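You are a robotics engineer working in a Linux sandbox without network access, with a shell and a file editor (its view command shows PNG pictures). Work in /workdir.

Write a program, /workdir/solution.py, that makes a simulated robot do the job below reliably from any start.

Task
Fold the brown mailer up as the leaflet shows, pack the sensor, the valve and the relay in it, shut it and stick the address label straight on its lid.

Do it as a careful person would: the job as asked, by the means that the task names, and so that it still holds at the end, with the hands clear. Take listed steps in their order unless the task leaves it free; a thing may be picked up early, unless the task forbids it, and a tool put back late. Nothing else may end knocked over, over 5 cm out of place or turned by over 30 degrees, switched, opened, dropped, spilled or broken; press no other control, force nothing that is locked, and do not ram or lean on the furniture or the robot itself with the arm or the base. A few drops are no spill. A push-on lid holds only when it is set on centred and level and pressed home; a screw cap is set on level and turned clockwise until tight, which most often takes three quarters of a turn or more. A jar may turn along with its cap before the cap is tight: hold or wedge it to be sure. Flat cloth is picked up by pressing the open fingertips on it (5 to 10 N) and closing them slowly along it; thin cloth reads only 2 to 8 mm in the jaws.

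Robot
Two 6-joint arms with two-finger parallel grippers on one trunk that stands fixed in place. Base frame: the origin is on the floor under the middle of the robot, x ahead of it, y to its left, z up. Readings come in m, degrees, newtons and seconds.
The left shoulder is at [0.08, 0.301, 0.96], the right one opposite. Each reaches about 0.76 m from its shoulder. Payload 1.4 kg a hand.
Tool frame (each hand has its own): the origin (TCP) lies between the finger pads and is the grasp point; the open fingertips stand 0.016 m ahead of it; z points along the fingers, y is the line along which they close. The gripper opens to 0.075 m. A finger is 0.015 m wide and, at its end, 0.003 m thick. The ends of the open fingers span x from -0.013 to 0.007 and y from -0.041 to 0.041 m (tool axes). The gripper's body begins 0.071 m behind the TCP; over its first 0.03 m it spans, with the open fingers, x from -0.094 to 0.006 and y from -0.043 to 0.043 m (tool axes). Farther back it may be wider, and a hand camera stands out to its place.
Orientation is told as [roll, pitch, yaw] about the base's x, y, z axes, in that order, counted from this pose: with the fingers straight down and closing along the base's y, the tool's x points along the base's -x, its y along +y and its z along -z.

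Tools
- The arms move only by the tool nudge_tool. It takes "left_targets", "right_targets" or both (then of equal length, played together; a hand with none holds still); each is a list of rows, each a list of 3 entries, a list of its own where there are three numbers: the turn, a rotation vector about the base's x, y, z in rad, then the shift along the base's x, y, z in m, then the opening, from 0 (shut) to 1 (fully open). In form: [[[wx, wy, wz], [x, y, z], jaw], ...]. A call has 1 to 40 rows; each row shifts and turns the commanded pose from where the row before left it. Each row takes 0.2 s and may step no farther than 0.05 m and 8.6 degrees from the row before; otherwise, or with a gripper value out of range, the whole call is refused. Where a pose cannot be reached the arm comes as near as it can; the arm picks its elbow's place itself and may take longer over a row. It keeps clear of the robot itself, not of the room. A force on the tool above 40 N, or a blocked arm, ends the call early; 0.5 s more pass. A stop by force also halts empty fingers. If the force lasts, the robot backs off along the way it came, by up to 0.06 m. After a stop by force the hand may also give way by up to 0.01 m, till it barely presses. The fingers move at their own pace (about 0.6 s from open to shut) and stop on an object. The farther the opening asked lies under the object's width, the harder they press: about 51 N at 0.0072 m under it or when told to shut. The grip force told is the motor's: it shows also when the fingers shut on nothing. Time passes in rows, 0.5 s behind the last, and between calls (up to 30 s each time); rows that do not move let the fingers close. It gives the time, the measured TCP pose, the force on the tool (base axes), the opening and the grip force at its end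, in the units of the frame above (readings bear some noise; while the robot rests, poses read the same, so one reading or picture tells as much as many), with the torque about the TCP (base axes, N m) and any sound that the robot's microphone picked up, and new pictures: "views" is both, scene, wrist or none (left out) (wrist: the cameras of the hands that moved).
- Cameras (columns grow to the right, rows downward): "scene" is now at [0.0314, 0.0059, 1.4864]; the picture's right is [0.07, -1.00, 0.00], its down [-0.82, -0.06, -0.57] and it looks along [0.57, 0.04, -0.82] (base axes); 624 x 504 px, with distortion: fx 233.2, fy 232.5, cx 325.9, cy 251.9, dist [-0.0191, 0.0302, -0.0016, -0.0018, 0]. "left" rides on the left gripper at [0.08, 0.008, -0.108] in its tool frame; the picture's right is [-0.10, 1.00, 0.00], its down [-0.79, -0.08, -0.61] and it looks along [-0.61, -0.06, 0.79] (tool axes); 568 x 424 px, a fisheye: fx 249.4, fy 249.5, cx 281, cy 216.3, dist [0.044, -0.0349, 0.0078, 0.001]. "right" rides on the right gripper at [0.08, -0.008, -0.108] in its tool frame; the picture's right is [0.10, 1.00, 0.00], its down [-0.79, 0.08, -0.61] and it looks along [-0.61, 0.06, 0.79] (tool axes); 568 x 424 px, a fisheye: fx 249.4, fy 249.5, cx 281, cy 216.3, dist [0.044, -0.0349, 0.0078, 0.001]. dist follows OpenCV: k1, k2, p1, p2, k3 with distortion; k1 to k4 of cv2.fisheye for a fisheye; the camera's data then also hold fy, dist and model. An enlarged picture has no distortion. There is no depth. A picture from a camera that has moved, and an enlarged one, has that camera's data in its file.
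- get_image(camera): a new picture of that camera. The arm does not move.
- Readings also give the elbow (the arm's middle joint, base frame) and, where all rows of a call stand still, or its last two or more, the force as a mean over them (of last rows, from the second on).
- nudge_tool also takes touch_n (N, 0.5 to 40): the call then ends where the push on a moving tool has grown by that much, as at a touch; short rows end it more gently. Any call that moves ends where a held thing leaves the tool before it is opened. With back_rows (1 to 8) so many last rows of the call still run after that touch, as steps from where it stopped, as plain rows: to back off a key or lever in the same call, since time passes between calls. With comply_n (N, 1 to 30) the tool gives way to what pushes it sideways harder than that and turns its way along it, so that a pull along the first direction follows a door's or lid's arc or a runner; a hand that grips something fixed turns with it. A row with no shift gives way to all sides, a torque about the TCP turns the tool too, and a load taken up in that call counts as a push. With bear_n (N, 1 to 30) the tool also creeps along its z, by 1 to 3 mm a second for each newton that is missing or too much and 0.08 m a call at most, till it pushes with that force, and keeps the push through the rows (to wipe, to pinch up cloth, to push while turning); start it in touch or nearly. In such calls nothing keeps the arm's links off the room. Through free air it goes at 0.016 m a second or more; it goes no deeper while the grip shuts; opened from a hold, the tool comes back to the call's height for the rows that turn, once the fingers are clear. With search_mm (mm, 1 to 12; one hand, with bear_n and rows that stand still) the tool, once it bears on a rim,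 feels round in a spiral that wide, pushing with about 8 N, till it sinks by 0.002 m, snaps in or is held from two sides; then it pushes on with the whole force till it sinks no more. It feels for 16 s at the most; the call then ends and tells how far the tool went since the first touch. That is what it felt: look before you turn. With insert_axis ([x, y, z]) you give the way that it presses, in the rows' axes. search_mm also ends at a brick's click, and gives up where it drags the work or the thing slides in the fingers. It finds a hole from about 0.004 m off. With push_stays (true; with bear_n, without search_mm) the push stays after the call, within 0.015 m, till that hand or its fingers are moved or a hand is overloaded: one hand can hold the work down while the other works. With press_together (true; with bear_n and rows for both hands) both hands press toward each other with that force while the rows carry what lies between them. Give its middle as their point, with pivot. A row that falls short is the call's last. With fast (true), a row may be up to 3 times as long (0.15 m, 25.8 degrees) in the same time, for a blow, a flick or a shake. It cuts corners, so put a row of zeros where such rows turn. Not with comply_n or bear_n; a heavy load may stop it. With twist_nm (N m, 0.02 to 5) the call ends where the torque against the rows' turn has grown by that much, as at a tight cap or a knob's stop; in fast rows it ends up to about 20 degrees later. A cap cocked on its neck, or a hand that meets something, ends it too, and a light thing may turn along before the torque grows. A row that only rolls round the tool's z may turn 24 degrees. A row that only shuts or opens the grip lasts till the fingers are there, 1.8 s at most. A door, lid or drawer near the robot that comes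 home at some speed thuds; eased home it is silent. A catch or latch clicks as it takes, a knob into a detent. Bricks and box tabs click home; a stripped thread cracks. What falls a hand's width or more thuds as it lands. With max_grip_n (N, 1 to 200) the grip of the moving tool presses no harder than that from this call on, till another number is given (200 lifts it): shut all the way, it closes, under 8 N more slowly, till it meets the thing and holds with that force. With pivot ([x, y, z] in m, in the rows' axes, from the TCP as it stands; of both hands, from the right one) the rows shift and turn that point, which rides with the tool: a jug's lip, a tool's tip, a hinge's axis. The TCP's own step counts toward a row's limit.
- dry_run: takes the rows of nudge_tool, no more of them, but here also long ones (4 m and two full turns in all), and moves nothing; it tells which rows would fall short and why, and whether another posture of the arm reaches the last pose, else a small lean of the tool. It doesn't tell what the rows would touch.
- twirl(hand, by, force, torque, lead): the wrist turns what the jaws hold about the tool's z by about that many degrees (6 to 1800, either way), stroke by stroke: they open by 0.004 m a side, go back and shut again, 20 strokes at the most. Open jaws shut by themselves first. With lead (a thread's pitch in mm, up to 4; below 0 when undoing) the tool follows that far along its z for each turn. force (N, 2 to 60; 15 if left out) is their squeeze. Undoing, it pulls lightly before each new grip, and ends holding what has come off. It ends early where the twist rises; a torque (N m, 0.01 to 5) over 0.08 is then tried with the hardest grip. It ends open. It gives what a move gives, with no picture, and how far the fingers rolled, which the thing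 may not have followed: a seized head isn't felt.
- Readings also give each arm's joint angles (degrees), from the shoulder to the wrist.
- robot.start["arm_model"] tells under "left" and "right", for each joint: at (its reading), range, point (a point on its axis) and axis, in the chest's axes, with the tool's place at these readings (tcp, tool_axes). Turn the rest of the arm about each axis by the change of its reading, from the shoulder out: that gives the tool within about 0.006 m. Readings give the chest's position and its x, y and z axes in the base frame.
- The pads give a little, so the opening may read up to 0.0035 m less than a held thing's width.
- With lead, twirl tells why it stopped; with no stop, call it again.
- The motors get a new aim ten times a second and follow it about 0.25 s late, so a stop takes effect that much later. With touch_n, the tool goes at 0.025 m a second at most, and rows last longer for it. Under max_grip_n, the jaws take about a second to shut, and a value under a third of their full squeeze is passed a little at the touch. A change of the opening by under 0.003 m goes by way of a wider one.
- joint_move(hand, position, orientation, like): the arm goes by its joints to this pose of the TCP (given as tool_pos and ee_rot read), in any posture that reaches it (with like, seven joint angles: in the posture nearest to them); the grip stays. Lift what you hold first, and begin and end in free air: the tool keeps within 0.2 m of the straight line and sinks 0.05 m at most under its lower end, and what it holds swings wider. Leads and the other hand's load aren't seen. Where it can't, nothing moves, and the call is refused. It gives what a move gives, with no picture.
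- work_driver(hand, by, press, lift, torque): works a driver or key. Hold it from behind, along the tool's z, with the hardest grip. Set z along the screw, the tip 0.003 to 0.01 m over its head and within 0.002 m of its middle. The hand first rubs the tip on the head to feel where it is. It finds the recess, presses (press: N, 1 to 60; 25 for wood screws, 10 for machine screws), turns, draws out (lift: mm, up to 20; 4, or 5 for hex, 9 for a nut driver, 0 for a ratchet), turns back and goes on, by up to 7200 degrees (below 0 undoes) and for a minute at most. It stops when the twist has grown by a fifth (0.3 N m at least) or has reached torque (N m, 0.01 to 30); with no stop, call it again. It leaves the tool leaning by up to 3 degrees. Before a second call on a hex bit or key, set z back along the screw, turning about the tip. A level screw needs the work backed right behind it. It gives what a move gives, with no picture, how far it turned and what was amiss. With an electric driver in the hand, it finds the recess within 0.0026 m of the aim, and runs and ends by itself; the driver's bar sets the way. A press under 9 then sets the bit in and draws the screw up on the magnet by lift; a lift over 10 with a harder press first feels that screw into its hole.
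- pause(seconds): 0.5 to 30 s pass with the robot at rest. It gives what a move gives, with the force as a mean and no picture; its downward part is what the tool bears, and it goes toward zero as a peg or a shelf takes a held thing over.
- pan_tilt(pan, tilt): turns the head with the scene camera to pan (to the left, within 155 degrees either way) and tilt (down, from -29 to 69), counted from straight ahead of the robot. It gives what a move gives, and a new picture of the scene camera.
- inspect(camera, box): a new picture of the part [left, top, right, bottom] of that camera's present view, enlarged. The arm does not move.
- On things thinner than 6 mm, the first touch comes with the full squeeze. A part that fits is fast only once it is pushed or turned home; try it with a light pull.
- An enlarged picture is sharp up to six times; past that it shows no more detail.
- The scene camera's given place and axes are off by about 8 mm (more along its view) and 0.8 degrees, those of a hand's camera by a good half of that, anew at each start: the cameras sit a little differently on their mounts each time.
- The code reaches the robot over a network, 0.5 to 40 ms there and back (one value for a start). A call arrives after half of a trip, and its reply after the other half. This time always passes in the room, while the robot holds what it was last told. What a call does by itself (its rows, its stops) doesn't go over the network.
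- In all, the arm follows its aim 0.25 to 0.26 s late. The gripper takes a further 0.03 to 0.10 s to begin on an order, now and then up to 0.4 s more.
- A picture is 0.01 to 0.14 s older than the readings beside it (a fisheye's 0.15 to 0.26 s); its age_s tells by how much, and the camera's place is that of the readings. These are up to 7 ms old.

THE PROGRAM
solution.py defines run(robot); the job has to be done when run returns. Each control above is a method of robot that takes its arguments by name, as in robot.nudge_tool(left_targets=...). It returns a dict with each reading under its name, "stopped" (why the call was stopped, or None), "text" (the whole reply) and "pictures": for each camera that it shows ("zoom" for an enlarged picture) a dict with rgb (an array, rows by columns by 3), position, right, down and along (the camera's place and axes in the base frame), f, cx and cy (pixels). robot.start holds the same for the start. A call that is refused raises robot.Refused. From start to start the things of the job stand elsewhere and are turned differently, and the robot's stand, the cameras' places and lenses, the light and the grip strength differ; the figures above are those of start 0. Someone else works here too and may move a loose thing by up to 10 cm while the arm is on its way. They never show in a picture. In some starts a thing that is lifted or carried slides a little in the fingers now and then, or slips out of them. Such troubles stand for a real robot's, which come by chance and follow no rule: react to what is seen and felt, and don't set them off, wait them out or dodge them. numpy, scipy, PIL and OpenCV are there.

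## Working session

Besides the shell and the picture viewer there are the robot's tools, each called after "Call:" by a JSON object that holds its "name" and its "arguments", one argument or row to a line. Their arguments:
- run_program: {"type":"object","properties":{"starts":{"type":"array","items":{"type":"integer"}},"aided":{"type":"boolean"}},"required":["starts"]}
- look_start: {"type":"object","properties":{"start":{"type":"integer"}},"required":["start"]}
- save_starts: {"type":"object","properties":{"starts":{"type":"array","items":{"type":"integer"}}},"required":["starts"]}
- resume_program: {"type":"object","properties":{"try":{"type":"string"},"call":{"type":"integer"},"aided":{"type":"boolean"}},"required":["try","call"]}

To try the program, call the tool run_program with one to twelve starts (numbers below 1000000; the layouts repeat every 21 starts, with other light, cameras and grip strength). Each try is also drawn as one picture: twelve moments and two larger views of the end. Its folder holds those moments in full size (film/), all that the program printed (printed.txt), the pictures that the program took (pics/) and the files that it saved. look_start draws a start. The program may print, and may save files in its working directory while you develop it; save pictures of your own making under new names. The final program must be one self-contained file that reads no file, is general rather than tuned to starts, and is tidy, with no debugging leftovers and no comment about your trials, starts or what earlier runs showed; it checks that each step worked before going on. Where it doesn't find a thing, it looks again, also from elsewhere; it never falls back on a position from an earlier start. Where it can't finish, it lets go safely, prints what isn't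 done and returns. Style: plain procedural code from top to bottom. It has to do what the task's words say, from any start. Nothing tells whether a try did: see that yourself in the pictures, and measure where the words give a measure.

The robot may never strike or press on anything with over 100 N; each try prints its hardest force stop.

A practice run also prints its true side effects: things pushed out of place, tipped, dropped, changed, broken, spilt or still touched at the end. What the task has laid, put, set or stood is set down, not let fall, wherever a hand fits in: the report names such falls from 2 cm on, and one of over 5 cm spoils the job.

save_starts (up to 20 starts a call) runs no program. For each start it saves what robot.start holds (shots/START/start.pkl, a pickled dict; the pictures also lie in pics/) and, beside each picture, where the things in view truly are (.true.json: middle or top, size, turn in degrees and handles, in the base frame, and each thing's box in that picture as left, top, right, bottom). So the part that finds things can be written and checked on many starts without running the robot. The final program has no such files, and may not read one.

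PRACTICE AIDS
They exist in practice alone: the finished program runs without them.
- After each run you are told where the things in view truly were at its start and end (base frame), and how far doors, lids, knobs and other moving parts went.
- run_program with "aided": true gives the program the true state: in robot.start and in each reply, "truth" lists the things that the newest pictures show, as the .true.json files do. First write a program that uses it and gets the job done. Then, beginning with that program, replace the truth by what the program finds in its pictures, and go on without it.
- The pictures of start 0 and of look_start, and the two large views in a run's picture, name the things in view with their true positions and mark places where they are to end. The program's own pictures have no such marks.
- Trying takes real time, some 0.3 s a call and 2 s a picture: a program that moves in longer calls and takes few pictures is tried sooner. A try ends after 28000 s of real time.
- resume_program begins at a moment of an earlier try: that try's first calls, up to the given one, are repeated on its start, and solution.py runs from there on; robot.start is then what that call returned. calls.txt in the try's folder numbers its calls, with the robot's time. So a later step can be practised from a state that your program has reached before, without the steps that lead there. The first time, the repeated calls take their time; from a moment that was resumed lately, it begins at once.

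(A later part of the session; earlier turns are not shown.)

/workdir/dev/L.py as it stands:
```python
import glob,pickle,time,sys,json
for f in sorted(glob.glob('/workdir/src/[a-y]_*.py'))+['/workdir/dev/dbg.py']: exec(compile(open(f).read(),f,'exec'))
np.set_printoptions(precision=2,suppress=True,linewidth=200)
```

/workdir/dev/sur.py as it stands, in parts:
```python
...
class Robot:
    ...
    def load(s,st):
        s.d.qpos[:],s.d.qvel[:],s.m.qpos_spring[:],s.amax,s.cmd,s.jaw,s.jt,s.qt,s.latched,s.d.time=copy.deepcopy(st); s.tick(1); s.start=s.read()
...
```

View /workdir/scratch/leaf.png

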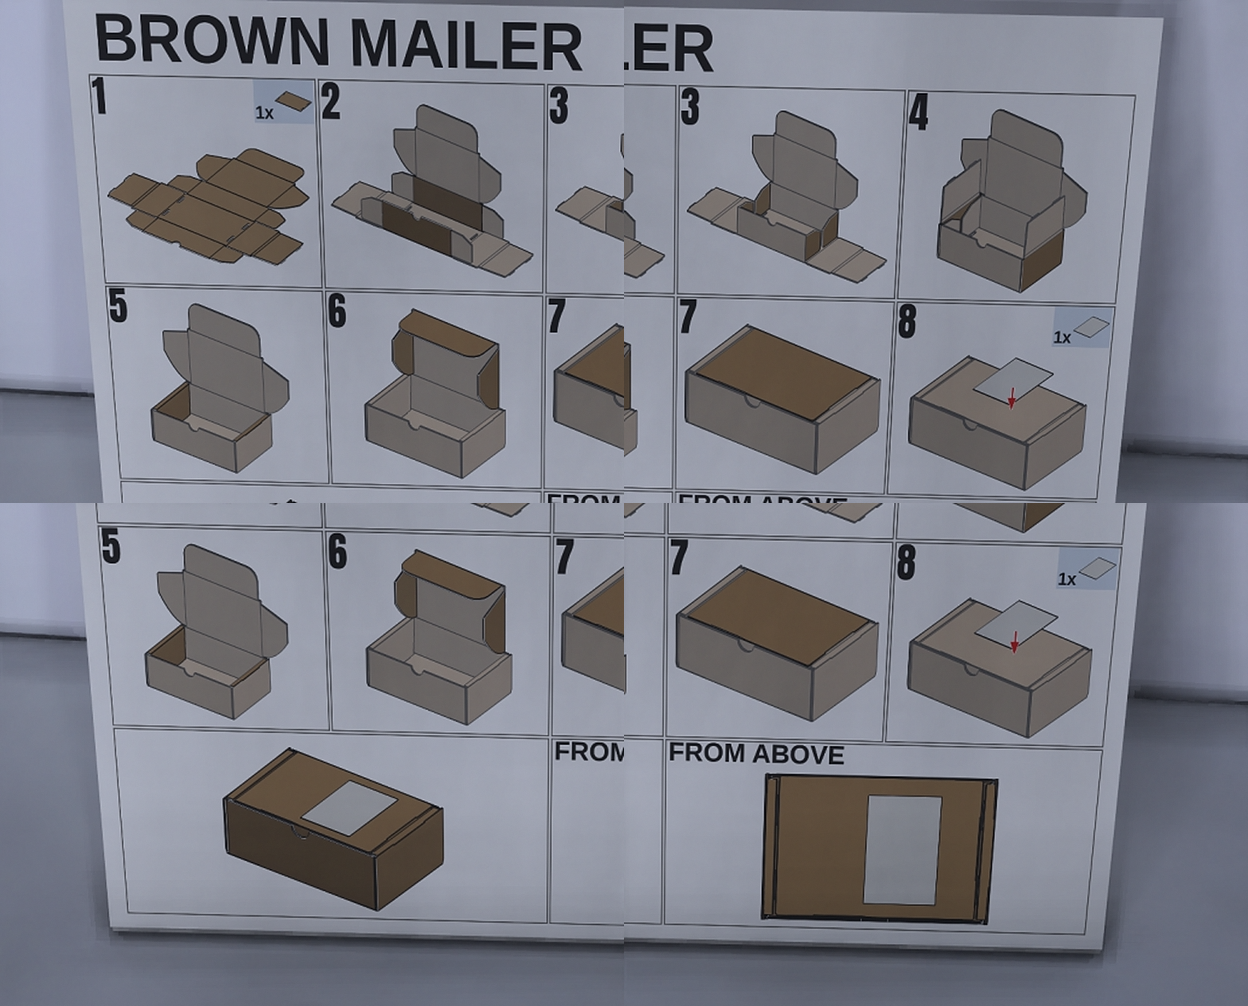

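```bash
cd /workdir; cat src/c_see.py src/e_find.py
```

```text
# ---------------------------------------------------------------- pictures

def camera_pose(pic):
    T = shift(1000 * np.array(pic['position']))
    u, _, v = np.linalg.svd(np.column_stack([pic['right'], pic['down'], pic['along']]))
    T[:3, :3] = u @ v
    return T


def project(pic, p):
    """Pixels of points given in the camera's axes."""
    x, y, z = np.moveaxis(p, -1, 0)
    k = pic.get('dist')
    if 'fish' in str(pic.get('model')):
        r = np.hypot(x, y) + 1e-9
        t = np.minimum(np.arctan2(r, z), 1.6)
        g = t * (1 + k[0] * t ** 2 + k[1] * t ** 4 + k[2] * t ** 6 + k[3] * t ** 8) / r
        x, y = x * g, y * g
    else:
        x, y = x / np.maximum(z, 1), y / np.maximum(z, 1)
        if k is not None:
            r = np.minimum(x * x + y * y, 4)
            g = 1 + k[0] * r + k[1] * r * r
            x, y = x * g + 2 * k[2] * x * y + k[3] * (r + 2 * x * x), y * g + k[2] * (r + 2 * y * y) + 2 * k[3] * x * y
    return np.stack([pic['cx'] + pic['f'] * x, pic['cy'] + pic.get('fy', pic['f']) * y], -1)


def sample(image, px):
    return cv2.remap(image, px.astype(np.float32), None, cv2.INTER_LINEAR, borderValue=0)


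def prepare(pic):
    """Adds to a picture how brown each pixel is, how much like the table, and where it shows anything."""
    rgb = pic['rgb'].astype(np.float32)
    red, green, blue = np.moveaxis(cv2.GaussianBlur(rgb, (0, 0), 0.8) + 4, -1, 0)
    warm, mid = np.log(red / blue), np.log(green / blue)
    valid = np.ones(warm.shape, np.uint8)
    if 'fish' in str(pic.get('model')):
        valid[:] = 0
        cv2.circle(valid, (int(pic['cx']), int(pic['cy'])), 268, 1, -1)
    grey = (valid > 0) & (blue > 50) & (warm < 0.1) & (warm > -0.45)
    if grey.any():
        warm, mid = warm - np.median(warm[grey]), mid - np.median(mid[grey])
    pic['brown'] = ((warm > 0.3) & (warm < 1.15) & (mid > 0.42 * warm) & (mid < 0.8 * warm)).astype(np.float32)
    ratio = np.median((blue / red)[pic['brown'] > 0]) if pic['brown'].any() else 0.55
    pic['pale'] = rgb[..., 2] - 0.8 * ratio * rgb[..., 0]
    pic['red'] = cv2.GaussianBlur(rgb[..., 0] - 0.4 * rgb[..., 2], (0, 0), 1)
    pic['warm'], pic['valid'] = warm, cv2.erode(valid, np.ones((5, 5), np.uint8), borderValue=0)
    return pic


def mailer_mask(pic, T, poses, scale=1):
    """The pixels that the mailer covers, with T leading from its axes to the camera's."""
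    mask = np.zeros(np.multiply(pic['valid'].shape, scale), np.uint8)
    for name, (points, _) in RIMS.items():
        px = np.clip(project(pic, at(T @ poses[name], np.concatenate([points, points.mean(0)[None]]))), -3000, 3000)
        for face in ((px + 0.5) * scale - 0.5) * 8:
            cv2.fillPoly(mask, [face.astype(np.int32)], 1, shift=3)
    return mask


def match_outline(pic, T, folds, reach):
    """Pairs points of the mailer's outline with the nearest border between card and background in the picture."""
    poses = panel_poses(folds)
    mask = mailer_mask(pic, T, poses, 2).astype(np.float32)
    names, points, px, normal = [], [], [], []
    for name, (rim, way) in RIMS.items():
        p = project(pic, at(T @ poses[name], rim))
        n = unit(project(pic, at(T @ poses[name], rim + way)) - p)[..., ::-1] * [1, -1]
        plus, minus = (sample(mask, (p + k * n) * 2 + 0.5) for k in (2.5, -2.5))
        n = n * np.sign(minus - plus)[..., None]
        outer = (np.sum((p - p[::-1]) * n, -1) > 0) & (abs(minus - plus) > 0.9)
        outer &= sample(mask, (p + 7 * n) * 2 + 0.5) < 0.1
        names += [name] * outer.sum()
        points.append(rim[outer]), px.append(p[outer]), normal.append(n[outer])
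    names, points, px, normal = np.array(names), np.vstack(points), np.vstack(px), np.vstack(normal)
    if len(px) == 0:
        return names, points, px, normal, 0
    steps = np.arange(-reach - 6, reach + 6.1, 0.5)
    line = px[:, None] + steps[:, None] * normal[:, None]
    pale, brown, valid = (sample(pic[k].astype(np.float32), line) for k in ('pale', 'brown', 'valid'))
    i = np.arange(12, len(steps) - 12)
    rise = (pale[:, i + 2] - pale[:, i - 2]) / (pale[:, i + 5] + 10).clip(10)
    good = (brown[:, i - 12] > 0.5) & (brown[:, i + 7] < 0.5) & (brown[:, i + 12] < 0.5) & (valid[:, i + 5] * valid[:, i - 12] > 0.9)
    rise = np.where(good & (rise > 0.1), pale[:, i + 2] - pale[:, i - 2], 0)
    best = np.argmax(rise / (1 + (steps[i] / reach) ** 2), 1)
    rows = np.arange(len(px))
    found = (rise[rows, best] > 0) & (best > 0) & (best < len(i) - 1)
    near = i[best][:, None] + np.arange(-3, 4)
    slope = (pale[rows[:, None], near + 1] - pale[rows[:, None], near - 1]).clip(1e-3) ** 2
    offset = (steps[near] * slope).sum(1) / slope.sum(1)
    seen = int(((valid[:, len(steps) // 2] > 0.9) & (brown[:, len(steps) // 2 - 12] > 0.5)).sum())
    return names[found], points[found], (px + offset[:, None] * normal)[found], normal[found], seen


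def match_lines(pic, T, folds, reach):
    """Pairs points of the creases, cuts and slots in view with the nearest dark lines in the picture."""
    poses = panel_poses(folds)
    lines = [line for line in LINES if all(abs(folds.get(name, 0)) < 8 for name in line[1])]
    if not lines:
        return np.array([], str), np.zeros((0, 3)), np.zeros((0, 2)), np.zeros((0, 2)), 0
    names = np.array([panel for panel, _, p in lines for _ in p])
    points = np.vstack([p for _, _, p in lines])
    here, along, across = (np.vstack([at(poses[panel], p + unit(p[1] - p[0]) @ R) for panel, _, p in lines])
                           for R in (np.zeros((3, 3)), np.eye(3), turn(Z, 90)[:3, :3]))
    px, along, across = (project(pic, at(T, p)) for p in (here, along, across))
    along = unit(along - px)
    normal = along[:, ::-1] * [1, -1]
    scale = abs(np.sum((across - px) * normal, 1))
    steps = np.arange(-reach - 1, reach + 1.1, 0.5)
    line = px[:, None] + steps[:, None] * normal[:, None]
    flank = (np.maximum(3, 5 * scale)[:, None] * normal)[:, None]
    middle, one, other = (sum(sample(pic['red'], line + k * flank + j * along[:, None]) for j in (-2, 0, 2)) for k in (0, 1, -1))
    clear = np.min([sample(pic['brown'] * pic['valid'], line + k * flank) for k in (1.3, -1.3)], 0) > 0.9
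    depth = np.where(clear, 1 - middle / np.minimum(one, other).clip(10), 0)
    best = np.argmax(depth / (1 + (steps / reach) ** 2), 1)
    deepest = depth[np.arange(len(px)), best]
    weight = (depth - 0.5 * deepest[:, None]).clip(0) * (abs(steps - steps[best, None]) < 2 + 3 * scale[:, None])
    offset = weight @ steps / (weight.sum(1) + 1e-9)
    seen = clear[:, len(steps) // 2] & (scale > 0.5) & ~hidden(here, inv(T)[:3, 3], poses)
    found = seen & (deepest > 0.05) & (best > 0) & (best < len(steps) - 1)
    return names[found], points[found], (px + offset[:, None] * normal)[found], normal[found], int(seen.sum())


def match(pic, T, folds, reach):
    edges, lines = match_outline(pic, T, folds, reach), match_lines(pic, T, folds, min(reach, 10))
    if reach > 12:
        return edges
    return (*[np.concatenate(pair) for pair in zip(edges[:4], lines[:4])], edges[4] + lines[4])


def outline_misses(pic, T, folds, pairs):
    names, points, px, normal, _ = pairs
    poses = panel_poses(folds)
    moved = np.empty_like(points)
    for name in set(names):
        moved[names == name] = at(poses[name], points[names == name])
    return np.sum((project(pic, at(T, moved)) - px) * normal, 1)


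def fit_outline(pics, explain, spread, reaches=(30, 20, 12, 7, 4, 3)):
    """Finds the numbers v, each about as large as its spread, for which explain(v) lays the mailer on the pictures.

    explain gives the mailer's pose in each camera, and its folds. Returned are v, the information that the
    pictures hold on it, and the share of the outline in view that fits.
    """
    spread = np.asarray(spread, float)
    v = np.zeros(len(spread))

    def misses(v):
        poses, folds = explain(v)
        return np.concatenate([outline_misses(p, T, folds, m) for p, T, m in zip(pics, poses, matches)])

    for reach in reaches:
        poses, folds = explain(v)
        matches = [match(p, T, folds, reach) for p, T in zip(pics, poses)]
        miss = misses(v)
        J = np.column_stack([(misses(v + 0.05 * e) - miss) / 0.05 for e in np.eye(len(v))])
        step = np.zeros(len(v))
        for width in reach * np.array([1, 0.6, 0.4, 0.3, 0.25, 0.25]):
            weight = 1 / (1 + ((miss + J @ step) / width) ** 2) ** 2 / (4 * width) ** 2
            information = J.T @ (J * weight[:, None])
            step = -np.linalg.solve(information + np.diag(spread ** -2), J.T @ (weight * miss) + v / spread ** 2)
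        v = v + step
    return v, information, (abs(misses(v)) < 1.3).sum() / max(sum(m[4] for m in matches), 100)


# ---------------------------------------------------------------- finding the mailer, and where the hands truly are

MOUNT = {'left': twist(np.array([79.8, 7.9, -107.3, -28.43, -31.37, 91.77])),
         'right': twist(np.array([79.8, -7.9, -107.3, -30.55, -27.72, 81.10]))}
FINGER_EDGE = np.array([(6.5, 44.5, -8), (6, 40, 16), (6, 37.5, 16), (-6, 37.5, 16), (-27, 38, -8)])


def picture(camera):
    call('pause', seconds=0.5)
    return prepare(dict(call('get_image', camera=camera)['pictures'][camera]))


def scene_camera(pic):
    return camera_pose(pic) @ S['scene']


def hand_camera(h):
    return tool_pose(h) @ S[h]['mount']


def enlarged(place, half):
    """An enlarged picture of what the scene camera sees round a place."""
    view = S['view']
    p = at(inv(scene_camera(view)), place)
    u, v = project(view, p)
    size = view['f'] * half / p[2]
    height, width = view['rgb'].shape[:2]
    box = np.clip([u - size, v - 0.8 * size, u + size, v + 0.8 * size], 0, [width - 1, height - 1] * 2)
    return prepare(dict(call('inspect', camera='scene', box=[int(b) for b in box])['pictures']['zoom']))


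def from_above(pic, camera, image, height=0, scale=3):
    """An image of a camera laid on the table's plane; rows run along x and columns along y, scale mm each."""
    x, y = np.mgrid[100:900:scale, -700:700:scale].astype(float)
    return sample(image, project(pic, at(inv(camera), np.stack([x, y, np.full_like(x, TABLE + height)], -1))))


def find_blank(pic):
    """The pose of the flat blank, by trying its shape at every turn."""
    brown = from_above(pic, scene_camera(pic), pic['brown'], scale=5)
    brown = np.pad(2 * brown - 1, 70, constant_values=-1)
    best = (-1e9, None)
    for yaw in range(0, 360, 4):
        shape = np.zeros((141, 141), np.float32)
        for _, _, _, outline in PANELS.values():
            corners = np.array(outline) @ turn(Z, yaw)[:2, :2].T / 5 + 70
            cv2.fillPoly(shape, [np.round(corners[:, ::-1]).astype(np.int32)], 1)
        _, score, _, (j, i) = cv2.minMaxLoc(cv2.matchTemplate(brown, shape, cv2.TM_CCORR))
        if score / shape.sum() > best[0]:
            best = (score / shape.sum(), flat_pose(100 + 5 * i, -700 + 5 * j, yaw))
    return best[1] if best[0] > 0.3 else None


def fit_mount(h, pic):
    """The hand camera's place on the hand, from the open fingertips in front of the card."""
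    rgb = pic['rgb'].astype(np.float32)
    red = rgb[..., 0] - 0.8 * rgb[..., 2]
    t = np.r_[np.arange(0.1, 0.95, 0.07), 1.3, 1.5, 1.7, np.arange(3.1, 3.95, 0.07)]
    edge = np.column_stack([np.interp(t, range(5), c) for c in FINGER_EDGE.T])
    ahead = np.column_stack([np.interp(t + 0.01, range(5), c) for c in FINGER_EDGE.T])
    edge, ahead = (np.vstack([e, e * [1, -1, 1]]) for e in (edge, ahead))
    v = np.zeros(3)

    def pixels(v, points=edge):
        return project(pic, at(inv(shift(v) @ MOUNT[h]), points))

    for reach in (14, 10, 5, 3, 3):
        px = pixels(v)
        normal = unit(pixels(v, ahead) - px)[:, ::-1] * [-1, 1] * np.sign(edge[:, 1:2])
        steps = np.arange(-reach, reach + 0.1, 0.25)
        line = px[:, None] + steps[:, None] * normal[:, None]
        rise = (sample(red, line + normal[:, None]) - sample(red, line - normal[:, None])).clip(0)
        rise *= (rise > 0.6 * rise.max(1, keepdims=True)) & (abs(steps - steps[rise.argmax(1), None]) < 2)
        good = rise.max(1) > 0.4 * np.percentile(rise.max(1), 80)
        found = px + normal * ((rise @ steps) / (rise.sum(1) + 1e-9))[:, None]
        fit = least_squares(lambda v: np.r_[np.sum((pixels(v) - found) * normal, 1)[good], v / 10], v,
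                            loss='cauchy', f_scale=reach / 5)
        v = fit.x
    return shift(v) @ MOUNT[h] if (abs(fit.fun) < 1).sum() > 0.7 * len(edge) else None


def sight(pic, camera, box):
    """The flat blank's pose in a camera, from a guess that may be some degrees off."""
    pivot = shift(0, 0, -200 if 'dist' in pic else 0)

    def explain(v):
        return [inv(camera @ pivot @ twist(v) @ inv(pivot)) @ box], {}

    v, _, share = fit_outline([pic], explain, [15] * 3 + [4] * 3, (40, 40, 30, 20, 12, 7, 4, 3, 3))
    return explain(v)[0][0] if share > 0.5 else None


def find_mailer():
    """Finds the flat blank with the scene camera, and by it that camera's true height and tilt."""
    for pan, tilt in ((0, 58), (15, 50), (-15, 64)):
        S['view'] = prepare(dict(call('pan_tilt', pan=pan, tilt=tilt)['pictures']['scene']))
        box = find_blank(S['view'])
        if box is None:
            continue
        pic = enlarged(at(box, [0, 70, 0]), 330)
        T = sight(pic, scene_camera(pic), box)
        if T is not None:
            S['box'] = box
            return pic, T
    raise Failed('the flat mailer is not to be seen')


def calibrate(scene_pic, scene_sight):
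    """Finds the offsets of all joints and the cameras' true places from views of the flat blank."""
    views = []
    centre = at(S['box'], [0, 30, 0])
    for h, s in SIDE.items():
        mounts = []
        for yaw, lean, height in ((20, (0, 0), 70), (80, (0, -0.3), 90), (-35, (0.3, -0.2), 100), (45, (0.1, 0), 60)):
            frame = flat_pose(min(centre[0], 440), centre[1] + 20 * s, -s * yaw)
            travel(**{h: [aim([-40, 0, height], [lean[0], s * lean[1], -1], Y, frame=frame, jaw=OPEN)]})
            pic = picture(h)
            mounts.append(fit_mount(h, pic))
            T = sight(pic, hand_camera(h), S['box'])
            if T is not None:
                views.append((h, read_joints(h), T))
        travel(**{h: [parked(h)]})
        mounts = [m for m in mounts if m is not None]
        if not mounts or sum(v[0] == h for v in views) < 2:
            raise Failed('the %s camera does not show the blank and the fingers' % h)
        S[h]['mount'] = shift(np.median([m[:3, 3] for m in mounts], 0) - MOUNT[h][:3, 3]) @ MOUNT[h]

    def misses(v):
        box = S['box'] @ flat_pose(*v[:3], 0)
        scene = inv(camera_pose(scene_pic)) @ box @ inv(scene_sight)
        out = [scene[:3, 3] / 6, rotvec(scene) / 0.5, v[3:] / 2]
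        for h, q, T in views:
            seen = box @ inv(S[h]['mount'] @ T)
            told = forward(h, q + (v[3:9] if h == 'left' else v[9:]))
            out += [(seen - told)[:3, 3] / 1.5, rotvec(seen @ inv(told)) / [0.4, 0.4, 0.8], (seen - forward(h, q))[:3, 3] / 10]
        return np.concatenate(out)

    fit = least_squares(misses, np.zeros(15), loss='soft_l1')
    v = fit.x
    S['box'] = S['box'] @ flat_pose(*v[:3], 0)
    S['scene'] = inv(camera_pose(scene_pic)) @ S['box'] @ inv(scene_sight)
    for h, offsets in (('left', v[3:9]), ('right', v[9:])):
        S[h]['offsets'] = offsets
        S[h]['way'] = way(forward(h, S[h]['q'] + offsets))
    debug('calibration', v[3:9], v[9:], [S[h]['mount'][:3, 3] - MOUNT[h][:3, 3] for h in SIDE], round(np.sqrt(np.mean(fit.fun ** 2)), 2), len(views))


def look(h=None, moved=3, unsure=None, half=260):
    """Updates the mailer's pose and unsure folds from the scene camera, or these and the hand's pose from its camera."""
    unsure = unsure or {}
    pic = picture(h) if h else enlarged(at(S['box'], [0, 40, 40]), half)
    if h:
        S[h]['local'] = np.zeros(6)
    camera = tool_pose(h) if h else scene_camera(pic)

    def state(v):
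        folds = {**S['folds'], **{name: S['folds'].get(name, 0) + a for name, a in zip(unsure, v[9:])}}
        return S['box'] @ flat_pose(*v[:3], 0), folds

    def explain(v):
        box, folds = state(v)
        return [inv(twist_at(camera, v[3:9]) @ S[h]['mount'] if h else camera @ twist(v[3:9])) @ box], folds

    own = [1.5, 1.5, 2, 0.6, 0.6, 1] if h else [0.3] * 3 + [0.03] * 3
    reaches = (20, 12, 7, 4, 3, 3) if moved < 8 else (45, 35, 25, 15, 10, 6, 4, 3, 3)
    v, _, share = fit_outline([pic], explain, [moved, moved, moved / 3] + own + list(unsure.values()), reaches)
    debug('look', h, v, round(share, 2), overlay=(pic, explain(v)[0][0], state(v)[1]))
    if share > 0.3:
        S['box'], S['folds'] = state(v)
        if h:
            S[h]['local'] = v[3:9]
    if h:
        S[h]['way'] = {**S[h]['way'], 'pose': twist_at(forward(h, S[h]['q'] + S[h]['offsets']), S[h]['local'] - S[h]['trim'])}
    return share > 0.3
```

```bash
cd /workdir; cat dev/sur.py dev/go2.py
```

```text
"""Offline stand-in for the robot and the blank (own rough model)."""
import numpy as np, mujoco, cv2, copy
from scipy.spatial.transform import Rotation as Rot
from scipy.spatial import ConvexHull
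K={}; exec(open('/workdir/dev/core2.py').read(),K)
ik,fk,chain,R0=K['ik'],K['fk'],K['chain'],K['R0']
KP=np.array([80,80,80,10,10,10.]); KD=np.array([5,5,5,1.0,0.8,0.5]); FR=np.radians(K['BAND'])*KP
def rect(x0,x1,y0,y1): return [(x0,y0),(x1,y0),(x1,y1),(x0,y1)]
def panels():
    P=[('floor',None,None,None,0,[rect(-93,93,-59,59)])]
    P+=[('front wall','floor',(0,-59),(-1,0),180,[rect(-90,90,-123.5,-60.5)]),('back wall','floor',(0,59),(1,0),180,[rect(-90,90,60.5,123.5)]),
        ('lid','back wall',(0,124),(1,0),165,[rect(-82.7,82.7,125,239)]),
        ('tuck flap','lid',(0,239),(1,0),155,[[(-77.5,240),(77.5,240),(77.5,281),(72,294),(60,299),(-60,299),(-72,294),(-77.5,281)]])]
    for s,n in ((-1,'left'),(1,'right')):
        m=lambda L:[(s*x,y) for x,y in L]; ax=(0,-s)
        ear=[(91,62.5),(141,62.5),(144,66),(144,107),(120,119.5),(91,121)]
        P+=[(n+' front ear','front wall',(s*90,0),ax,58,[m([(x,-y) for x,y in ear])]),(n+' back ear','back wall',(s*90,0),ax,58,[m(ear)]),
            (n+' outer wall','floor',(s*93,0),ax,121,[m([(94.5,-59),(99,-60.5),(158.5,-60.5),(158.5,60.5),(99,60.5),(94.5,59)])]),
            (n+' wall top',n+' outer wall',(s*158.5,0),ax,113,[m(rect(158.5,165,-56.5,56.5))]),
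            (n+' inner wall',n+' wall top',(s*165,0),ax,113,[m([(165,-56.5),(227.7,-53.7),(227.7,53.7),(165,56.5)])]),
            (n+' lid wing','lid',(s*82.7,0),ax,107,[m([(83.5,126),(95,128),(108,136),(123,153),(138,176),(138,214.5),(83.5,233)])])]
    return P
PAN=panels()
def fmt(a): return ' '.join('%.6g'%x for x in np.ravel(a))
def quat(R): return fmt(np.roll(Rot.from_matrix(R).as_quat(),1))
def cyl(a,b,r,n=10):
    a,b=np.array(a,float),np.array(b,float); d=(b-a)/np.linalg.norm(b-a); u=np.cross(d,[.3,.5,.8]); u/=np.linalg.norm(u); v=np.cross(d,u)
    t=np.arange(n)*2*np.pi/n; c=r*(np.outer(np.cos(t),u)+np.outer(np.sin(t),v)); return np.vstack([a+c,b+c])
def box(x0,x1,y0,y1,z0,z1): return np.array([(x,y,z) for x in(x0,x1) for y in(y0,y1) for z in(z0,z1)],float)
def sec(z,x0,x1,y0,y1): return [(x,y,z) for x in(x0,x1) for y in(y0,y1)]
FSEC=[sec(16,-6,6,0,2.5),sec(-8,-27,6.5,0.5,7),sec(-24,-43,7,2,15),sec(-46,-72,7,3.5,29),sec(-62,-96,7,4,29)]
class Refused(Exception): pass
class Robot:
    Refused=Refused
    def __init__(s,pose=(0.37,0,-90),k=0.008,mu_t=0.47,mu_f=1.0,mu_c=0.35,offs=None,angles={},q0=None,dens=0.5,parts=()):
        s.mesh=[]; s.col=[]
        def geom(V,col,extra='',name=None):
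            s.mesh.append(np.array(V,float)/1000); s.col.append(col); i=len(s.mesh)-1
            return f'<geom type="mesh" mesh="m{i}" name="{name or "g"}#{i}" {extra}/>'
        def arm(h):
            g=K['SIGN'][h]; ct='contype="%d" conaffinity="%d" priority="2" friction="%g 0.005 0.0001" condim="4"'%((2,5,mu_f) if g>0 else (4,3,mu_f))
            J=lambda i,ax:f'<joint name="{h}{i}" axis="{fmt(ax)}" damping="{KD[i]}" frictionloss="{FR[i]}" armature="{0.03 if i<3 else 0.004}" solreffriction="0.004 1" solimpfriction="0.99 0.999 0.001"/>'
            Bd=lambda p,m:f'<body pos="{fmt(np.array(p)/1000)}" gravcomp="1">'+f'<inertial pos="0 0 0" mass="{m}" diaginertia="0.002 0.002 0.002"/>'
            dk,wh=(70,70,80),(225,225,235)
            x=Bd((60,300*g,960),0.3)+J(0,(0,0,-g))+Bd((20,0,0),0.8)+J(1,(0,1,0))+geom(cyl((0,0,0),(0,0,264),38),wh,ct,h+' upper')
            x+=Bd((0,0,264),1.0)+J(2,(0,1,0))+geom(cyl((40,0,55),(245,0,60),32),wh,ct,h+' forearm')
            x+=Bd((245,0,60),0.5)+J(3,(0,1,0))+geom(cyl((0,-35,0),(0,35,0),32),dk,ct,h+' j4')+geom(cyl((JM[0],0,-74),(JM[1],0,-74),32),dk,ct,h+' j5')+geom(cyl((10,0,0),(JM[0]+15,0,-60),26),dk,ct,h+' j45')
            x+=Bd((0,0,-74),0.35)+J(4,(g,0,0))+Bd((0,0,0),0.4)+J(5,(0,0,g))
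            x+=f'<body name="{h}tcp" pos="{fmt(R0@[0.044,0,0.1663])}" quat="{quat(R0)}" gravcomp="1"><inertial pos="-0.04 0 -0.1" mass="0.4" diaginertia="0.001 0.001 0.001"/>'
            x+=geom(cyl((-44,0,-84),(-44,0,-192),31),dk,ct,h+' wrist')+geom(box(-96,7,-45,45,-84,-62),dk,ct,h+' palm')+geom(box(-94,-72,-17,17,-110,-84),dk,ct,h+' palm2')
            x+=geom(cyl((75,0,-120),(102,0,-120),14,6),(60,60,160),ct,h+' cam')+geom(box(0,80,-5,5,-126,-118),(60,60,160),ct,h+' post')
            for f in(1,-1):
                x+=f'<body gravcomp="1"><inertial pos="0 0 -0.03" mass="0.06" diaginertia="1e-4 1e-4 1e-4"/><joint name="{h}f{f}" type="slide" axis="0 {f} 0" damping="60" armature="0.5" range="0 0.0375"/>'
                for a,b in zip(FSEC,FSEC[1:]): x+=geom(np.array(a+b)*[1,f,1],(50,50,55) if f>0 else (100,60,60),ct,h+(' tip' if a is FSEC[0] else ' finger'))
                x+='</body>'
            return x+'</body>'*7
        def pan(name):
            n,par,o,ax,w,polys=next(p for p in PAN if p[0]==name)
            x=f'<body name="{n}" pos="{pose[0]} {pose[1]} 0.7415" euler="0 0 {np.radians(pose[2])}"><freejoint/>' if par is None else f'<body name="{n}"><joint name="{n}" pos="{o[0]/1000} {o[1]/1000} 0" axis="{ax[0]} {ax[1]} 0" stiffness="{k*w}" damping="{k*w*0.01}" armature="2e-5" range="-1.0 3.0"/>'
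            for pl in polys: x+=geom([(a,b,z) for a,b in pl for z in(-1.5,1.5)],(190,150,100),f'density="{dens/0.003}" contype="1" conaffinity="15" friction="{mu_c}"',n)
            return x+''.join(pan(p[0]) for p in PAN if p[1]==name)+'</body>'
        JM=(30,92)
        body=arm('left')+arm('right')+pan('floor')
        for nm,size,p,yaw,col in parts:
            body+=f'<body name="{nm}" pos="{p[0]} {p[1]} {0.74+size[2]/2000}" euler="0 0 {np.radians(yaw)}"><freejoint/>'+geom(box(-size[0]/2,size[0]/2,-size[1]/2,size[1]/2,-size[2]/2,size[2]/2),col,'mass="0.04" contype="1" conaffinity="15" friction="0.5"',nm)+'</body>'
        xml=f'''<mujoco><compiler angle="radian"/><option timestep="0.002" integrator="implicitfast" cone="elliptic" impratio="10"><flag multiccd="enable"/></option>
<default><geom solref="0.005 1" solimp="0.95 0.99 0.001"/></default><asset>{''.join(f'<mesh name="m{i}" vertex="{fmt(V)}"/>' for i,V in enumerate(s.mesh))}</asset>
<worldbody><geom name="table#" type="plane" size="1 1 1" pos="0 0 0.74" contype="8" conaffinity="7" priority="1" friction="{mu_t}"/>{body}</worldbody>
<contact>{''.join(f'<exclude body1="{n} outer wall" body2="{n} inner wall"/>' for n in('left','right'))}</contact>
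<equality>{''.join(f'<joint joint1="{h}f1" joint2="{h}f-1" solref="0.004 1"/>' for h in('left','right'))}</equality>
<actuator>{''.join(''.join(f'<position joint="{h}{i}" kp="{KP[i]}"/>' for i in range(6))+''.join(f'<position joint="{h}f{f}" kp="14000" forcerange="-51 51"/>' for f in(1,-1)) for h in('left','right'))}</actuator></mujoco>'''
        s.m=m=mujoco.MjModel.from_xml_string(xml); s.d=d=mujoco.MjData(m)
        s.off=np.array([0,0,90,90,90,0.]); s.offs=offs or {h:np.zeros(6) for h in('left','right')}
        s.qa={h:m.joint(h+'0').qposadr[0] for h in('left','right')}; s.cmd={}; s.jaw={}; s.jt={}; s.qt={}
        for h in s.qa:
            s.cmd[h]=(np.array([0.30,0.33*K['SIGN'][h],0.955]),R0.copy()); s.qt[h]=ik(h,*s.cmd[h]); s.jaw[h]=s.jt[h]=1.
            d.qpos[s.qa[h]:s.qa[h]+8]=np.r_[np.radians(s.qt[h]-s.off+s.offs[h]),0.0375,0.0375]
        s.hn=[p[0] for p in PAN[1:]]; s.ha=np.array([m.joint(n).qposadr[0] for n in s.hn]); s.latched=set(); s.hj=np.array([m.joint(n).id for n in s.hn]); s.k0=m.jnt_stiffness[s.hj].copy(); s.amax=np.array([max(12.5,(angles.get(n,0)+7)/0.56) for n in s.hn])
        for n,a in angles.items(): d.qpos[m.joint(n).qposadr[0]]=m.qpos_spring[m.joint(n).qposadr[0]]=np.radians(a)
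        s.frames=[]; s.fdt=None; s.hits={}; s.calls=0; s.hull=[ConvexHull(m.mesh_vert[m.mesh_vertadr[i]:m.mesh_vertadr[i]+m.mesh_vertnum[i]]) for i in range(m.nmesh)]
        s.tick(10); s.start=s.read()
    def save(s): return copy.deepcopy((s.d.qpos.copy(),s.d.qvel.copy(),s.m.qpos_spring.copy(),s.amax,s.cmd,s.jaw,s.jt,s.qt,s.latched,s.d.time))
    def load(s,st):
        s.d.qpos[:],s.d.qvel[:],s.m.qpos_spring[:],s.amax,s.cmd,s.jaw,s.jt,s.qt,s.latched,s.d.time=copy.deepcopy(st); s.tick(1); s.start=s.read()
    def tick(s,n,goal=None):
        m,d=s.m,s.d; goal=goal or {h:ik(h,*s.cmd[h]) for h in s.qa}
        for _ in range(n):
            for j,h in enumerate(s.qa):
                s.qt[h]=s.qt[h]+(goal[h]-s.qt[h])*0.15; s.jt[h]+=np.clip(s.jaw[h]-s.jt[h],-0.033,0.033)
                d.ctrl[8*j:8*j+8]=np.r_[np.radians(s.qt[h]-s.off+s.offs[h]),[s.jt[h]*0.0375-(0.0036 if s.jt[h]<0.005 else 0)]*2]
            mujoco.mj_step(m,d,10)
            a=np.degrees(d.qpos[s.ha]); r=np.degrees(m.qpos_spring[s.ha]); r2=np.clip(r,0.56*a-7,0.56*a+s.rev)
            m.qpos_spring[s.ha]=np.radians(r2); s.amax=np.maximum(s.amax,abs(a)); m.jnt_stiffness[s.hj]=s.k0*np.minimum(1,(12.5+s.hard*(s.amax-12.5))/(0.44*s.amax+7))
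            for n_ in('left','right'):
                i=[s.hn.index(n_+x) for x in(' outer wall',' wall top',' inner wall')]
                if n_ not in s.latched and a[i[1]]+a[i[2]]>176 and abs(a[i[0]]-90)<6: s.latched.add(n_); s.sound=True
                if n_ in s.latched:
                    m.qpos_spring[s.ha[i]]=np.pi/2
                    for x in i: m.jnt_stiffness[m.joint(s.hn[x]).id]=3.
            f=np.zeros(6)
            if int(d.time*50+.5)%3==0:
              for i in range(d.ncon):
                g=sorted(m.geom(x).name.split('#')[0] for x in d.contact.geom[i])
                if any(x.split()[-1] in('upper','forearm','j4','j5','j45','wrist','palm','palm2','cam','post','finger') for x in g):
                    mujoco.mj_contactForce(m,d,i,f); key=' / '.join(g)
                    if f[0]>0.3: s.warn(key,f[0])
            if s.fdt and d.time>=s.fnext: s.snap(); s.fnext=d.time+s.fdt
    rev=40; sound=False; hard=0.08
    def film(s,dt): s.fdt=dt; s.fnext=s.d.time; s.frames=[]
    def snap(s,tag=''): s.frames.append((s.d.geom_xpos.copy(),s.d.geom_xmat.copy(),'%.1f %s'%(s.d.time,tag)))
    def q(s,h): return np.degrees(s.d.qpos[s.qa[h]:s.qa[h]+6])+s.off-s.offs[h]
    def force(s,h):
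        P,ax,p,R=chain(h,s.q(h)); J=np.cross(ax,p-P); v=s.m.joint(h+'0').dofadr[0]; return np.r_[-np.linalg.lstsq(J,KP*np.radians(s.qt[h]-s.q(h))-KD*s.d.qvel[v:v+6],rcond=None)[0],0,0,0]
    def read(s,stopped=None):
        r=dict(time=round(s.d.time,1),stopped=stopped,text='sound: click' if s.sound else '',pictures={}); s.sound=False
        for h in s.qa:
            p,R=fk(h,s.q(h)); r[h+'_tool_pos']=p; r[h+'_ee_rot']=Rot.from_matrix(R@R0).as_euler('xyz',degrees=True); w=s.force(h)
            r[h+'_contact_force']=w[:3]; r[h+'_gripper_force']=abs(s.d.actuator_force[8*(h=='right')+6]); r[h+'_wrist_torque']=w[3:]; r[h+'_finger_gap']=2*s.d.qpos[s.qa[h]+6]
        b=s.d.body('floor'); M=b.xmat.reshape(3,3)
        r['truth']=[dict(name='brown mailer',centre=list(b.xpos.round(4).astype(float)),yaw=round(float(np.degrees(np.arctan2(M[1,0],M[0,0]))),1),tilt=round(float(np.degrees(np.arccos(min(1,M[2,2]))))))]+[dict(name='brown mailer '+n,now=round(float(np.degrees(a)),1)) for n,a in zip(s.hn,s.d.qpos[s.ha])]
        return r
    def nudge_tool(s,left_targets=None,right_targets=None,**kw):
        T={h:t for h,t in(('left',left_targets),('right',right_targets)) if t}; s.calls+=1
        if 'max_grip_n' in kw:
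            for h in T:
                for f in (6,7): s.m.actuator_forcerange[8*(h=='right')+f]=np.array([-1,1])*min(51,kw['max_grip_n'])
        for i in range(len(next(iter(T.values())))):
            for _ in range(5):
                for h in T:
                    w,t,s.jaw[h]=T[h][i]; s.cmd[h]=(s.cmd[h][0]+np.array(t)/5,K['rv'](np.array(w)/5)@s.cmd[h][1])
                s.tick(2)
            s.guard()
            if max(np.linalg.norm(s.force(h)[:3]) for h in T)>40:
                for h in T: s.cmd[h]=fk(h,s.q(h))
                s.tick(25); return s.read('force')
        s.tick(28); return s.read()
    def guard(s):
        if not hasattr(s,'d2'): s.d2=mujoco.MjData(s.m); s.gg={h:[g for g in range(s.m.ngeom) if s.m.geom_contype[g]==c and s.m.geom(g).name.split('#')[0].split()[-1] not in('tip','finger')] for h,c in(('left',2),('right',4))}
        d=s.d2; m=s.m
        for h in s.qa:
            q=ik(h,*s.cmd[h]); d.qpos[s.qa[h]:s.qa[h]+6]=np.radians(q-s.off); p,R=fk(h,s.q(h))
            o=max(np.linalg.norm(p-s.cmd[h][0])/0.11,np.degrees(Rot.from_matrix(R@s.cmd[h][1].T).magnitude())/22)
            if o>1 and np.linalg.norm(s.d.qvel[m.joint(h+'0').dofadr[0]:][:6])<0.3: s.warn('BLOCK '+h,o)
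            mg=min((q-K['LO']).min(),(K['HI']-q).min())
            if mg<2: s.warn('LIMIT %s q%d'%(h,np.argmin(np.minimum(q-K['LO'],K['HI']-q))+1),2-mg)
        for a in s.gg['left']:
            for b in s.gg['right']:
                if np.linalg.norm(d.geom_xpos[a]-d.geom_xpos[b])<m.geom_rbound[a]+m.geom_rbound[b]+0.02:
                    x=mujoco.mj_geomDistance(m,d,a,b,0.03,None)
                    if x<0.008 and x!=0: s.warn('GUARD '+m.geom(a).name.split('#')[0]+'/'+m.geom(b).name.split('#')[0],8-1000*x)
        for h in s.qa:
            for g in s.gg[h]:
                P=s.hull[m.geom_dataid[g]].points@d.geom_xmat[g].reshape(3,3).T+d.geom_xpos[g]; k=(abs(P[:,1])<0.2)&(P[:,2]<1.0)
                if k.any() and P[k,0].min()<s.bodyx: s.warn('BODY '+m.geom(g).name.split('#')[0],1000*(s.bodyx-P[k,0].min()))
    bodyx=0.16
    def warn(s,k,v):
        if v>s.hits.get(k,(0,))[0]: s.hits[k]=(round(float(v),1),round(s.d.time))
    def pause(s,seconds): s.tick(int(min(seconds,2)*50)); return s.read()
    def inspect(s,**kw): return s.read()
    get_image=inspect
    def draw(s,fr,az,el,c,sc,W=400,H=330):
        xp,xm,tag=fr; v=np.array([K['cd'](el)*K['cd'](az),K['cd'](el)*K['sd'](az),-K['sd'](el)]); r=np.cross(v,[0,0,1.]); r/=np.linalg.norm(r); dn=np.cross(v,r)
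        im=np.full((H,W,3),205,'u1'); zb=np.full((H,W),1e9,'f4'); Lg=-v*0.6+[0.2,0.3,0.7]
        for g in range(1,s.m.ngeom):
            i=s.m.geom_dataid[g]; hl=s.hull[i]; M=xm[g].reshape(3,3); P=(hl.points@M.T+xp[g]-c)@np.array([r,dn,v]).T*sc+[W/2,H/2,0]; N=hl.equations[:,:3]@M.T
            for t,n in zip(hl.simplices,N):
                if n@v>-1e-3: continue
                Q=P[t]; x0,y0=np.maximum(Q[:,:2].min(0).astype(int)-1,0); x1,y1=np.minimum(Q[:,:2].max(0).astype(int)+2,[W,H])
                if x1<=x0 or y1<=y0: continue
                mk=np.zeros((y1-y0,x1-x0),'u1'); cv2.fillConvexPoly(mk,((Q[:,:2]-[x0,y0])*16).astype('i4'),1,8,4)
                z=np.clip(Q[0,2]-((np.arange(x0,x1)[None]-Q[0,0])*(n@r)+(np.arange(y0,y1)[:,None]-Q[0,1])*(n@dn))/(n@v),Q[:,2].min(),Q[:,2].max())
                ok=(mk>0)&(z<zb[y0:y1,x0:x1]); zb[y0:y1,x0:x1][ok]=z[ok]; im[y0:y1,x0:x1][ok]=np.clip(np.array(s.col[i])*(0.65+0.45*(n@Lg)),0,255)
        e=np.zeros((H,W),bool); e[1:]|=abs(np.diff(zb,axis=0))>6; e[:,1:]|=abs(np.diff(zb,axis=1))>6; im[e]=(im[e]*0.35).astype('u1')
        cv2.putText(im,tag,(3,13),0,0.45,(200,0,0)); return im
    def sheet(s,views=((0,35),),c=(0.37,0,0.83),sc=850,cols=4,n=12,out='/workdir/scratch/m.png',**kw):
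        F=s.frames if len(s.frames)<=n else [s.frames[int(i)] for i in np.linspace(0,len(s.frames)-1,n)]
        I=[s.draw(f,*v,np.array(c),sc,**kw) for f in F for v in views]; I+=[I[0]*0]*(-len(I)%cols)
        cv2.imwrite(out,np.vstack([np.hstack(I[i:i+cols]) for i in range(0,len(I),cols)])[...,::-1])
"python3 dev/go2.py prog.py [film dt] [python lines run afterwards]"
import sys; sys.path.insert(0,'/workdir/dev')
import sur
exec(open('/workdir/dev/L.py').read()); D['sur']=True; SUR={}; STATE=None
NAMES={'front':'front wall','back':'back wall','lid':'lid','tuck':'tuck flap'}
for n,w in (('L','left'),('R','right')): NAMES.update({'front ear'+n:w+' front ear','back ear'+n:w+' back ear','wing'+n:w+' lid wing','outer'+n:w+' outer wall','top'+n:w+' wall top','inner'+n:w+' inner wall'})
def look(h=None,*a,**k):
    call('inspect'); t=D['truth']['brown mailer']; debug('look'); S['box']=flat_pose(t['centre'][0]*1000,t['centre'][1]*1000,t['yaw']); S['folds']={k:D['truth'][v]['now'] for k,v in NAMES.items()}; return True
def find_mailer(): look(); return 0,0
def calibrate(*a): pass
def checkpoint(n): pass
exec(open(sys.argv[1]).read())
rb=sur.Robot(**SUR); rb.film(float(sys.argv[2]) if len(sys.argv)>2 else 2)
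try: run(rb)
except Exception: print(traceback.format_exc()[-600:])
print('T',round(rb.d.time),rb.hits)
exec(sys.argv[3] if len(sys.argv)>3 else 'rb.sheet()')
```

View /workdir/shots/1/pics/000_scene.png

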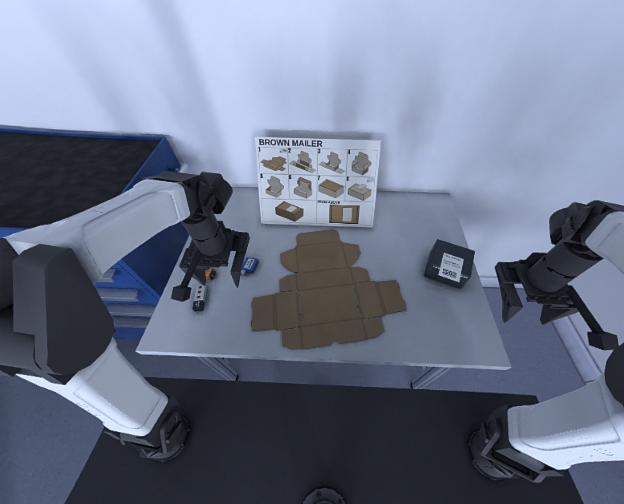

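```bash
cd /workdir; cat dev/e13.py; cat dev/o.py; cat dev/tops.py; cat dev/L.py; python3 - <<'E'
import json
for n in range(20):
    t=json.load(open(f'/workdir/shots/{n}/pics/000_scene.true.json'))
    t=t if isinstance(t,list) else t.get('things',t)
    if n==0: print(t[:3]); print([x['name'] for x in t])
E
```

```text
SUR=dict(pose=(0.411,0.009,-79),angles={'front wall':6})
def run(robot):
    if STATE: restore(robot)
    else: begin(robot); travel(**{h:[parked(h)] for h in SIDE}); calibrate(*find_mailer()); checkpoint('cal')
    def z(t): peek(t,c=(0,-20,20),half=170)
    h,g='left','right'; hinge=np.array([-42,-59,1.5]); out=-Y; sign=-1; L=65; stiff=5
    H=[aim([18,-15,4],[-sin(50),0,-cos(50)],-X)]; hold=H[0]
    def finger(a,r,push=0,turning=0,drop=0,side=0.05,lean=4,jaw=75):
        u,n=out*cos(a)+Z*sin(a),Z*cos(a)-out*sin(a)
        return aim(hinge+r*u-CARD/2*n-drop*Z,-out*sin(lean)-Z*cos(lean)+side*X,sign*out,[5,sign*jaw/2,16],turning*n-push*u,jaw=jaw)
    def holder(w):
        f=S['box'][:3,:3].T@w['force']; return shifted(H[-1],force=[-0.7*f[0],-0.7*f[1],-17])
    def go(W,step=8): move(step=step,**{h:W,g:[holder(w) for w in W]})
    def F(a): return np.interp(a,[0,12,90,180],[0,4.5,5.5,6.5])
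    travel(left=[shifted(finger(0,L+6),70*Z,jaw=75),shifted(finger(0,L+6),25*Z)],right=[shifted(hold,[30,0,100],jaw=0),shifted(hold,15*Z)])
    look(h); start=finger(0,L+6)
    move(step=6,left=[shifted(start,8*Z)],right=[hold,shifted(hold,force=-17*Z)]); settle(h,close=1.2)
    for i in range(9):
        top=17+3*min(5,D['truth']['front wall']['now']*2)+i
        go([start,shifted(start,force=-5*Z),finger(0,L+6,1,-3),finger(0,L,3,-3),finger(0,L,9,-5)],4); rep(h,'in')
        go([finger(0,L,10,-1),finger(8,L,10,2.5),finger(top,L,10,4.5)],6); rep(h,top)
        go([finger(top,L),finger(top,L+10),finger(6,L+10)],12); z('rest')
        if D['truth']['front wall']['now']>6: break
    checkpoint('lifted'); go([finger(4,L+14),finger(4,L+14,lean=20,jaw=60)])
    if D['truth']['front wall']['now']<4: return
    def arc(a,k=1):
        t=np.clip((a-50)/40,0,1); return finger(a,L-13*t,k*4*(1-t),k*F(a),7*(1-t),0.4+0.3*np.clip((a-10)/50,0,1),20,60-36*t)
    go([finger(8,L+6,0,0,7,0.4,20,60),arc(18,0.3)]+[arc(a) for a in range(30,61,10)],6); rep(h,60); z(60)
    go([arc(a) for a in range(70,91,10)]); rep(h,90); z(90); rep(g)
    go([arc(a,0) for a in range(80,29,-10)],12); z('free')
    call('pause',seconds=20); z('20s')
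    go([arc(a) for a in range(40,91,10)]); rep(h,90); z(90)
    call('pause',seconds=20); z('held 20s')
    go([arc(a,0) for a in range(80,29,-10)],12); z('free')
    H.append(shifted(hold,[15,50,0])); move(step=10,right=[hold,shifted(hold,15*Z),shifted(H[1],15*Z),H[1],holder(arc(0,0))]); hold=H[1]
    go([arc(a) for a in range(40,121,10)]); rep(h,120); z(120)
    for top in (150,175):
        go([arc(a) for a in range(top-25,top+1,5)]); rep(h,top); z(top)
        if top>170:
            go([arc(178,1.6)]); rep(h,top); z('hard')
        go([arc(a,0) for a in range(top-10,59,-10)],12); z('free')
        if top<170: go([arc(a) for a in range(70,141,10)])
    call('pause',seconds=30); z('30s')
    go([arc(a) for a in range(70,176,10)]+[arc(178,1.6)]); call('pause',seconds=30); z('held')
    go([arc(a,0) for a in range(165,59,-10)],12); z('free')
    call('pause',seconds=30); z('30s')
    move(**{h:[shifted(S[h]['way'],[0,0,80])],g:[hold,shifted(hold,[30,0,100])]}); travel(**{h:[parked(h)] for h in SIDE})
    S['folds']['front']=80; look(moved=20,unsure={'front':20,'front earL':20,'front earR':20}); checkpoint('front')
"o.py run cols width n n n ... : montage of the program's own debug pictures"
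import sys,glob,cv2,numpy as np
d=sys.argv[1]; d=d if '/' in d else f'/workdir/runs/{d}'; cols,w=int(sys.argv[2]),int(sys.argv[3]); a=sys.argv[4:]
F=sorted(glob.glob(d+'/o*.jpg'),key=lambda f:int(f.split('/o')[-1][:-4])); N=[int(f.split('/o')[-1][:-4]) for f in F]
if a: F=[f for f,n in zip(F,N) if any(int(x.split('-')[0])<=n<=int(x.split('-')[-1]) for x in a)]
I=[]
for f in F:
    im=cv2.resize(cv2.imread(f),(w,int(w*0.78)),interpolation=cv2.INTER_AREA); cv2.putText(im,f.split('/o')[-1][:-4],(3,14),0,0.5,(0,0,255),2); I.append(im)
I+=[I[0]*0]*(-len(I)%cols); cv2.imwrite('/workdir/scratch/m.png',np.vstack([np.hstack(I[i:i+cols]) for i in range(0,len(I),cols)]))
import pickle,numpy as np,cv2,sys
def proj(c,P):
    d=P-c['position']; z=d@c['along']; x=d@c['right']/z; y=d@c['down']/z; k=c['dist']; r=x*x+y*y; g=1+k[0]*r+k[1]*r*r
    return c['cx']+c['f']*(x*g+2*k[2]*x*y+k[3]*(r+2*x*x)),c['cy']+c['fy']*(y*g+k[2]*(r+2*y*y)+2*k[3]*x*y)
I=[]
for n in range(20):
    st=pickle.load(open(f'shots/{n}/start.pkl','rb')); c=st['pictures']['scene']; s=330
    X,Y=np.meshgrid(np.arange(0.88,0.1,-1/s),np.arange(0.6,-0.6,-1/s),indexing='ij')
    u,v=proj(c,np.stack([X,Y,X*0+0.74],-1)); im=cv2.remap(c['rgb'],u.astype('f4'),v.astype('f4'),cv2.INTER_CUBIC)
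    im=np.clip(im*(220/np.percentile(im,90)),0,255).astype('u1')
    for x in(0.2,0.3): cv2.line(im,(150,int((0.88-x)*s)),(250,int((0.88-x)*s)),(255,255,0),1)
    cv2.drawMarker(im,(int(0.6*s),int((0.88-0.35)*s)),(255,0,0),0,10)
    cv2.putText(im,str(n),(3,18),0,0.6,(255,0,0),2); I.append(im)
cv2.imwrite('scratch/m.png',np.vstack([np.hstack(I[i:i+4]) for i in range(0,20,4)])[...,::-1])
import glob,pickle,time,sys,json
for f in sorted(glob.glob('/workdir/src/[a-y]_*.py'))+['/workdir/dev/dbg.py']: exec(compile(open(f).read(),f,'exec'))
np.set_printoptions(precision=2,suppress=True,linewidth=200)
[{'name': 'brown mailer', 'centre': [0.409, 0.076, 0.741], 'size': [0.186, 0.118, 0.003], 'yaw': -54.0, 'tilt': 0, 'foot_top_z': [0.74, 0.743], 'box': [282, 258, 344, 308]}, {'name': 'sensor', 'centre': [0.376, 0.499, 0.748], 'size': [0.064, 0.042, 0.017], 'yaw': 24.0, 'tilt': 0, 'foot_top_z': [0.74, 0.757], 'box': [186, 272, 200, 289]}, {'name': 'brown mailer inside', 'top': [0.413, 0.078, 0.743], 'size': [0.142, 0.091], 'yaw': -54.0}]
['brown mailer', 'sensor', 'brown mailer inside', 'valve', 'relay', 'address label', 'brown mailer left inner wall', 'brown mailer left wall top', 'brown mailer left back ear', 'brown mailer left outer wall', 'brown mailer left lid wing', 'brown mailer left front ear', 'label feeder', 'brown mailer back wall', 'brown mailer lid', 'brown mailer front wall']
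```

```bash
cd /workdir; python3 dev/tops.py
```

```text
(no output)
```

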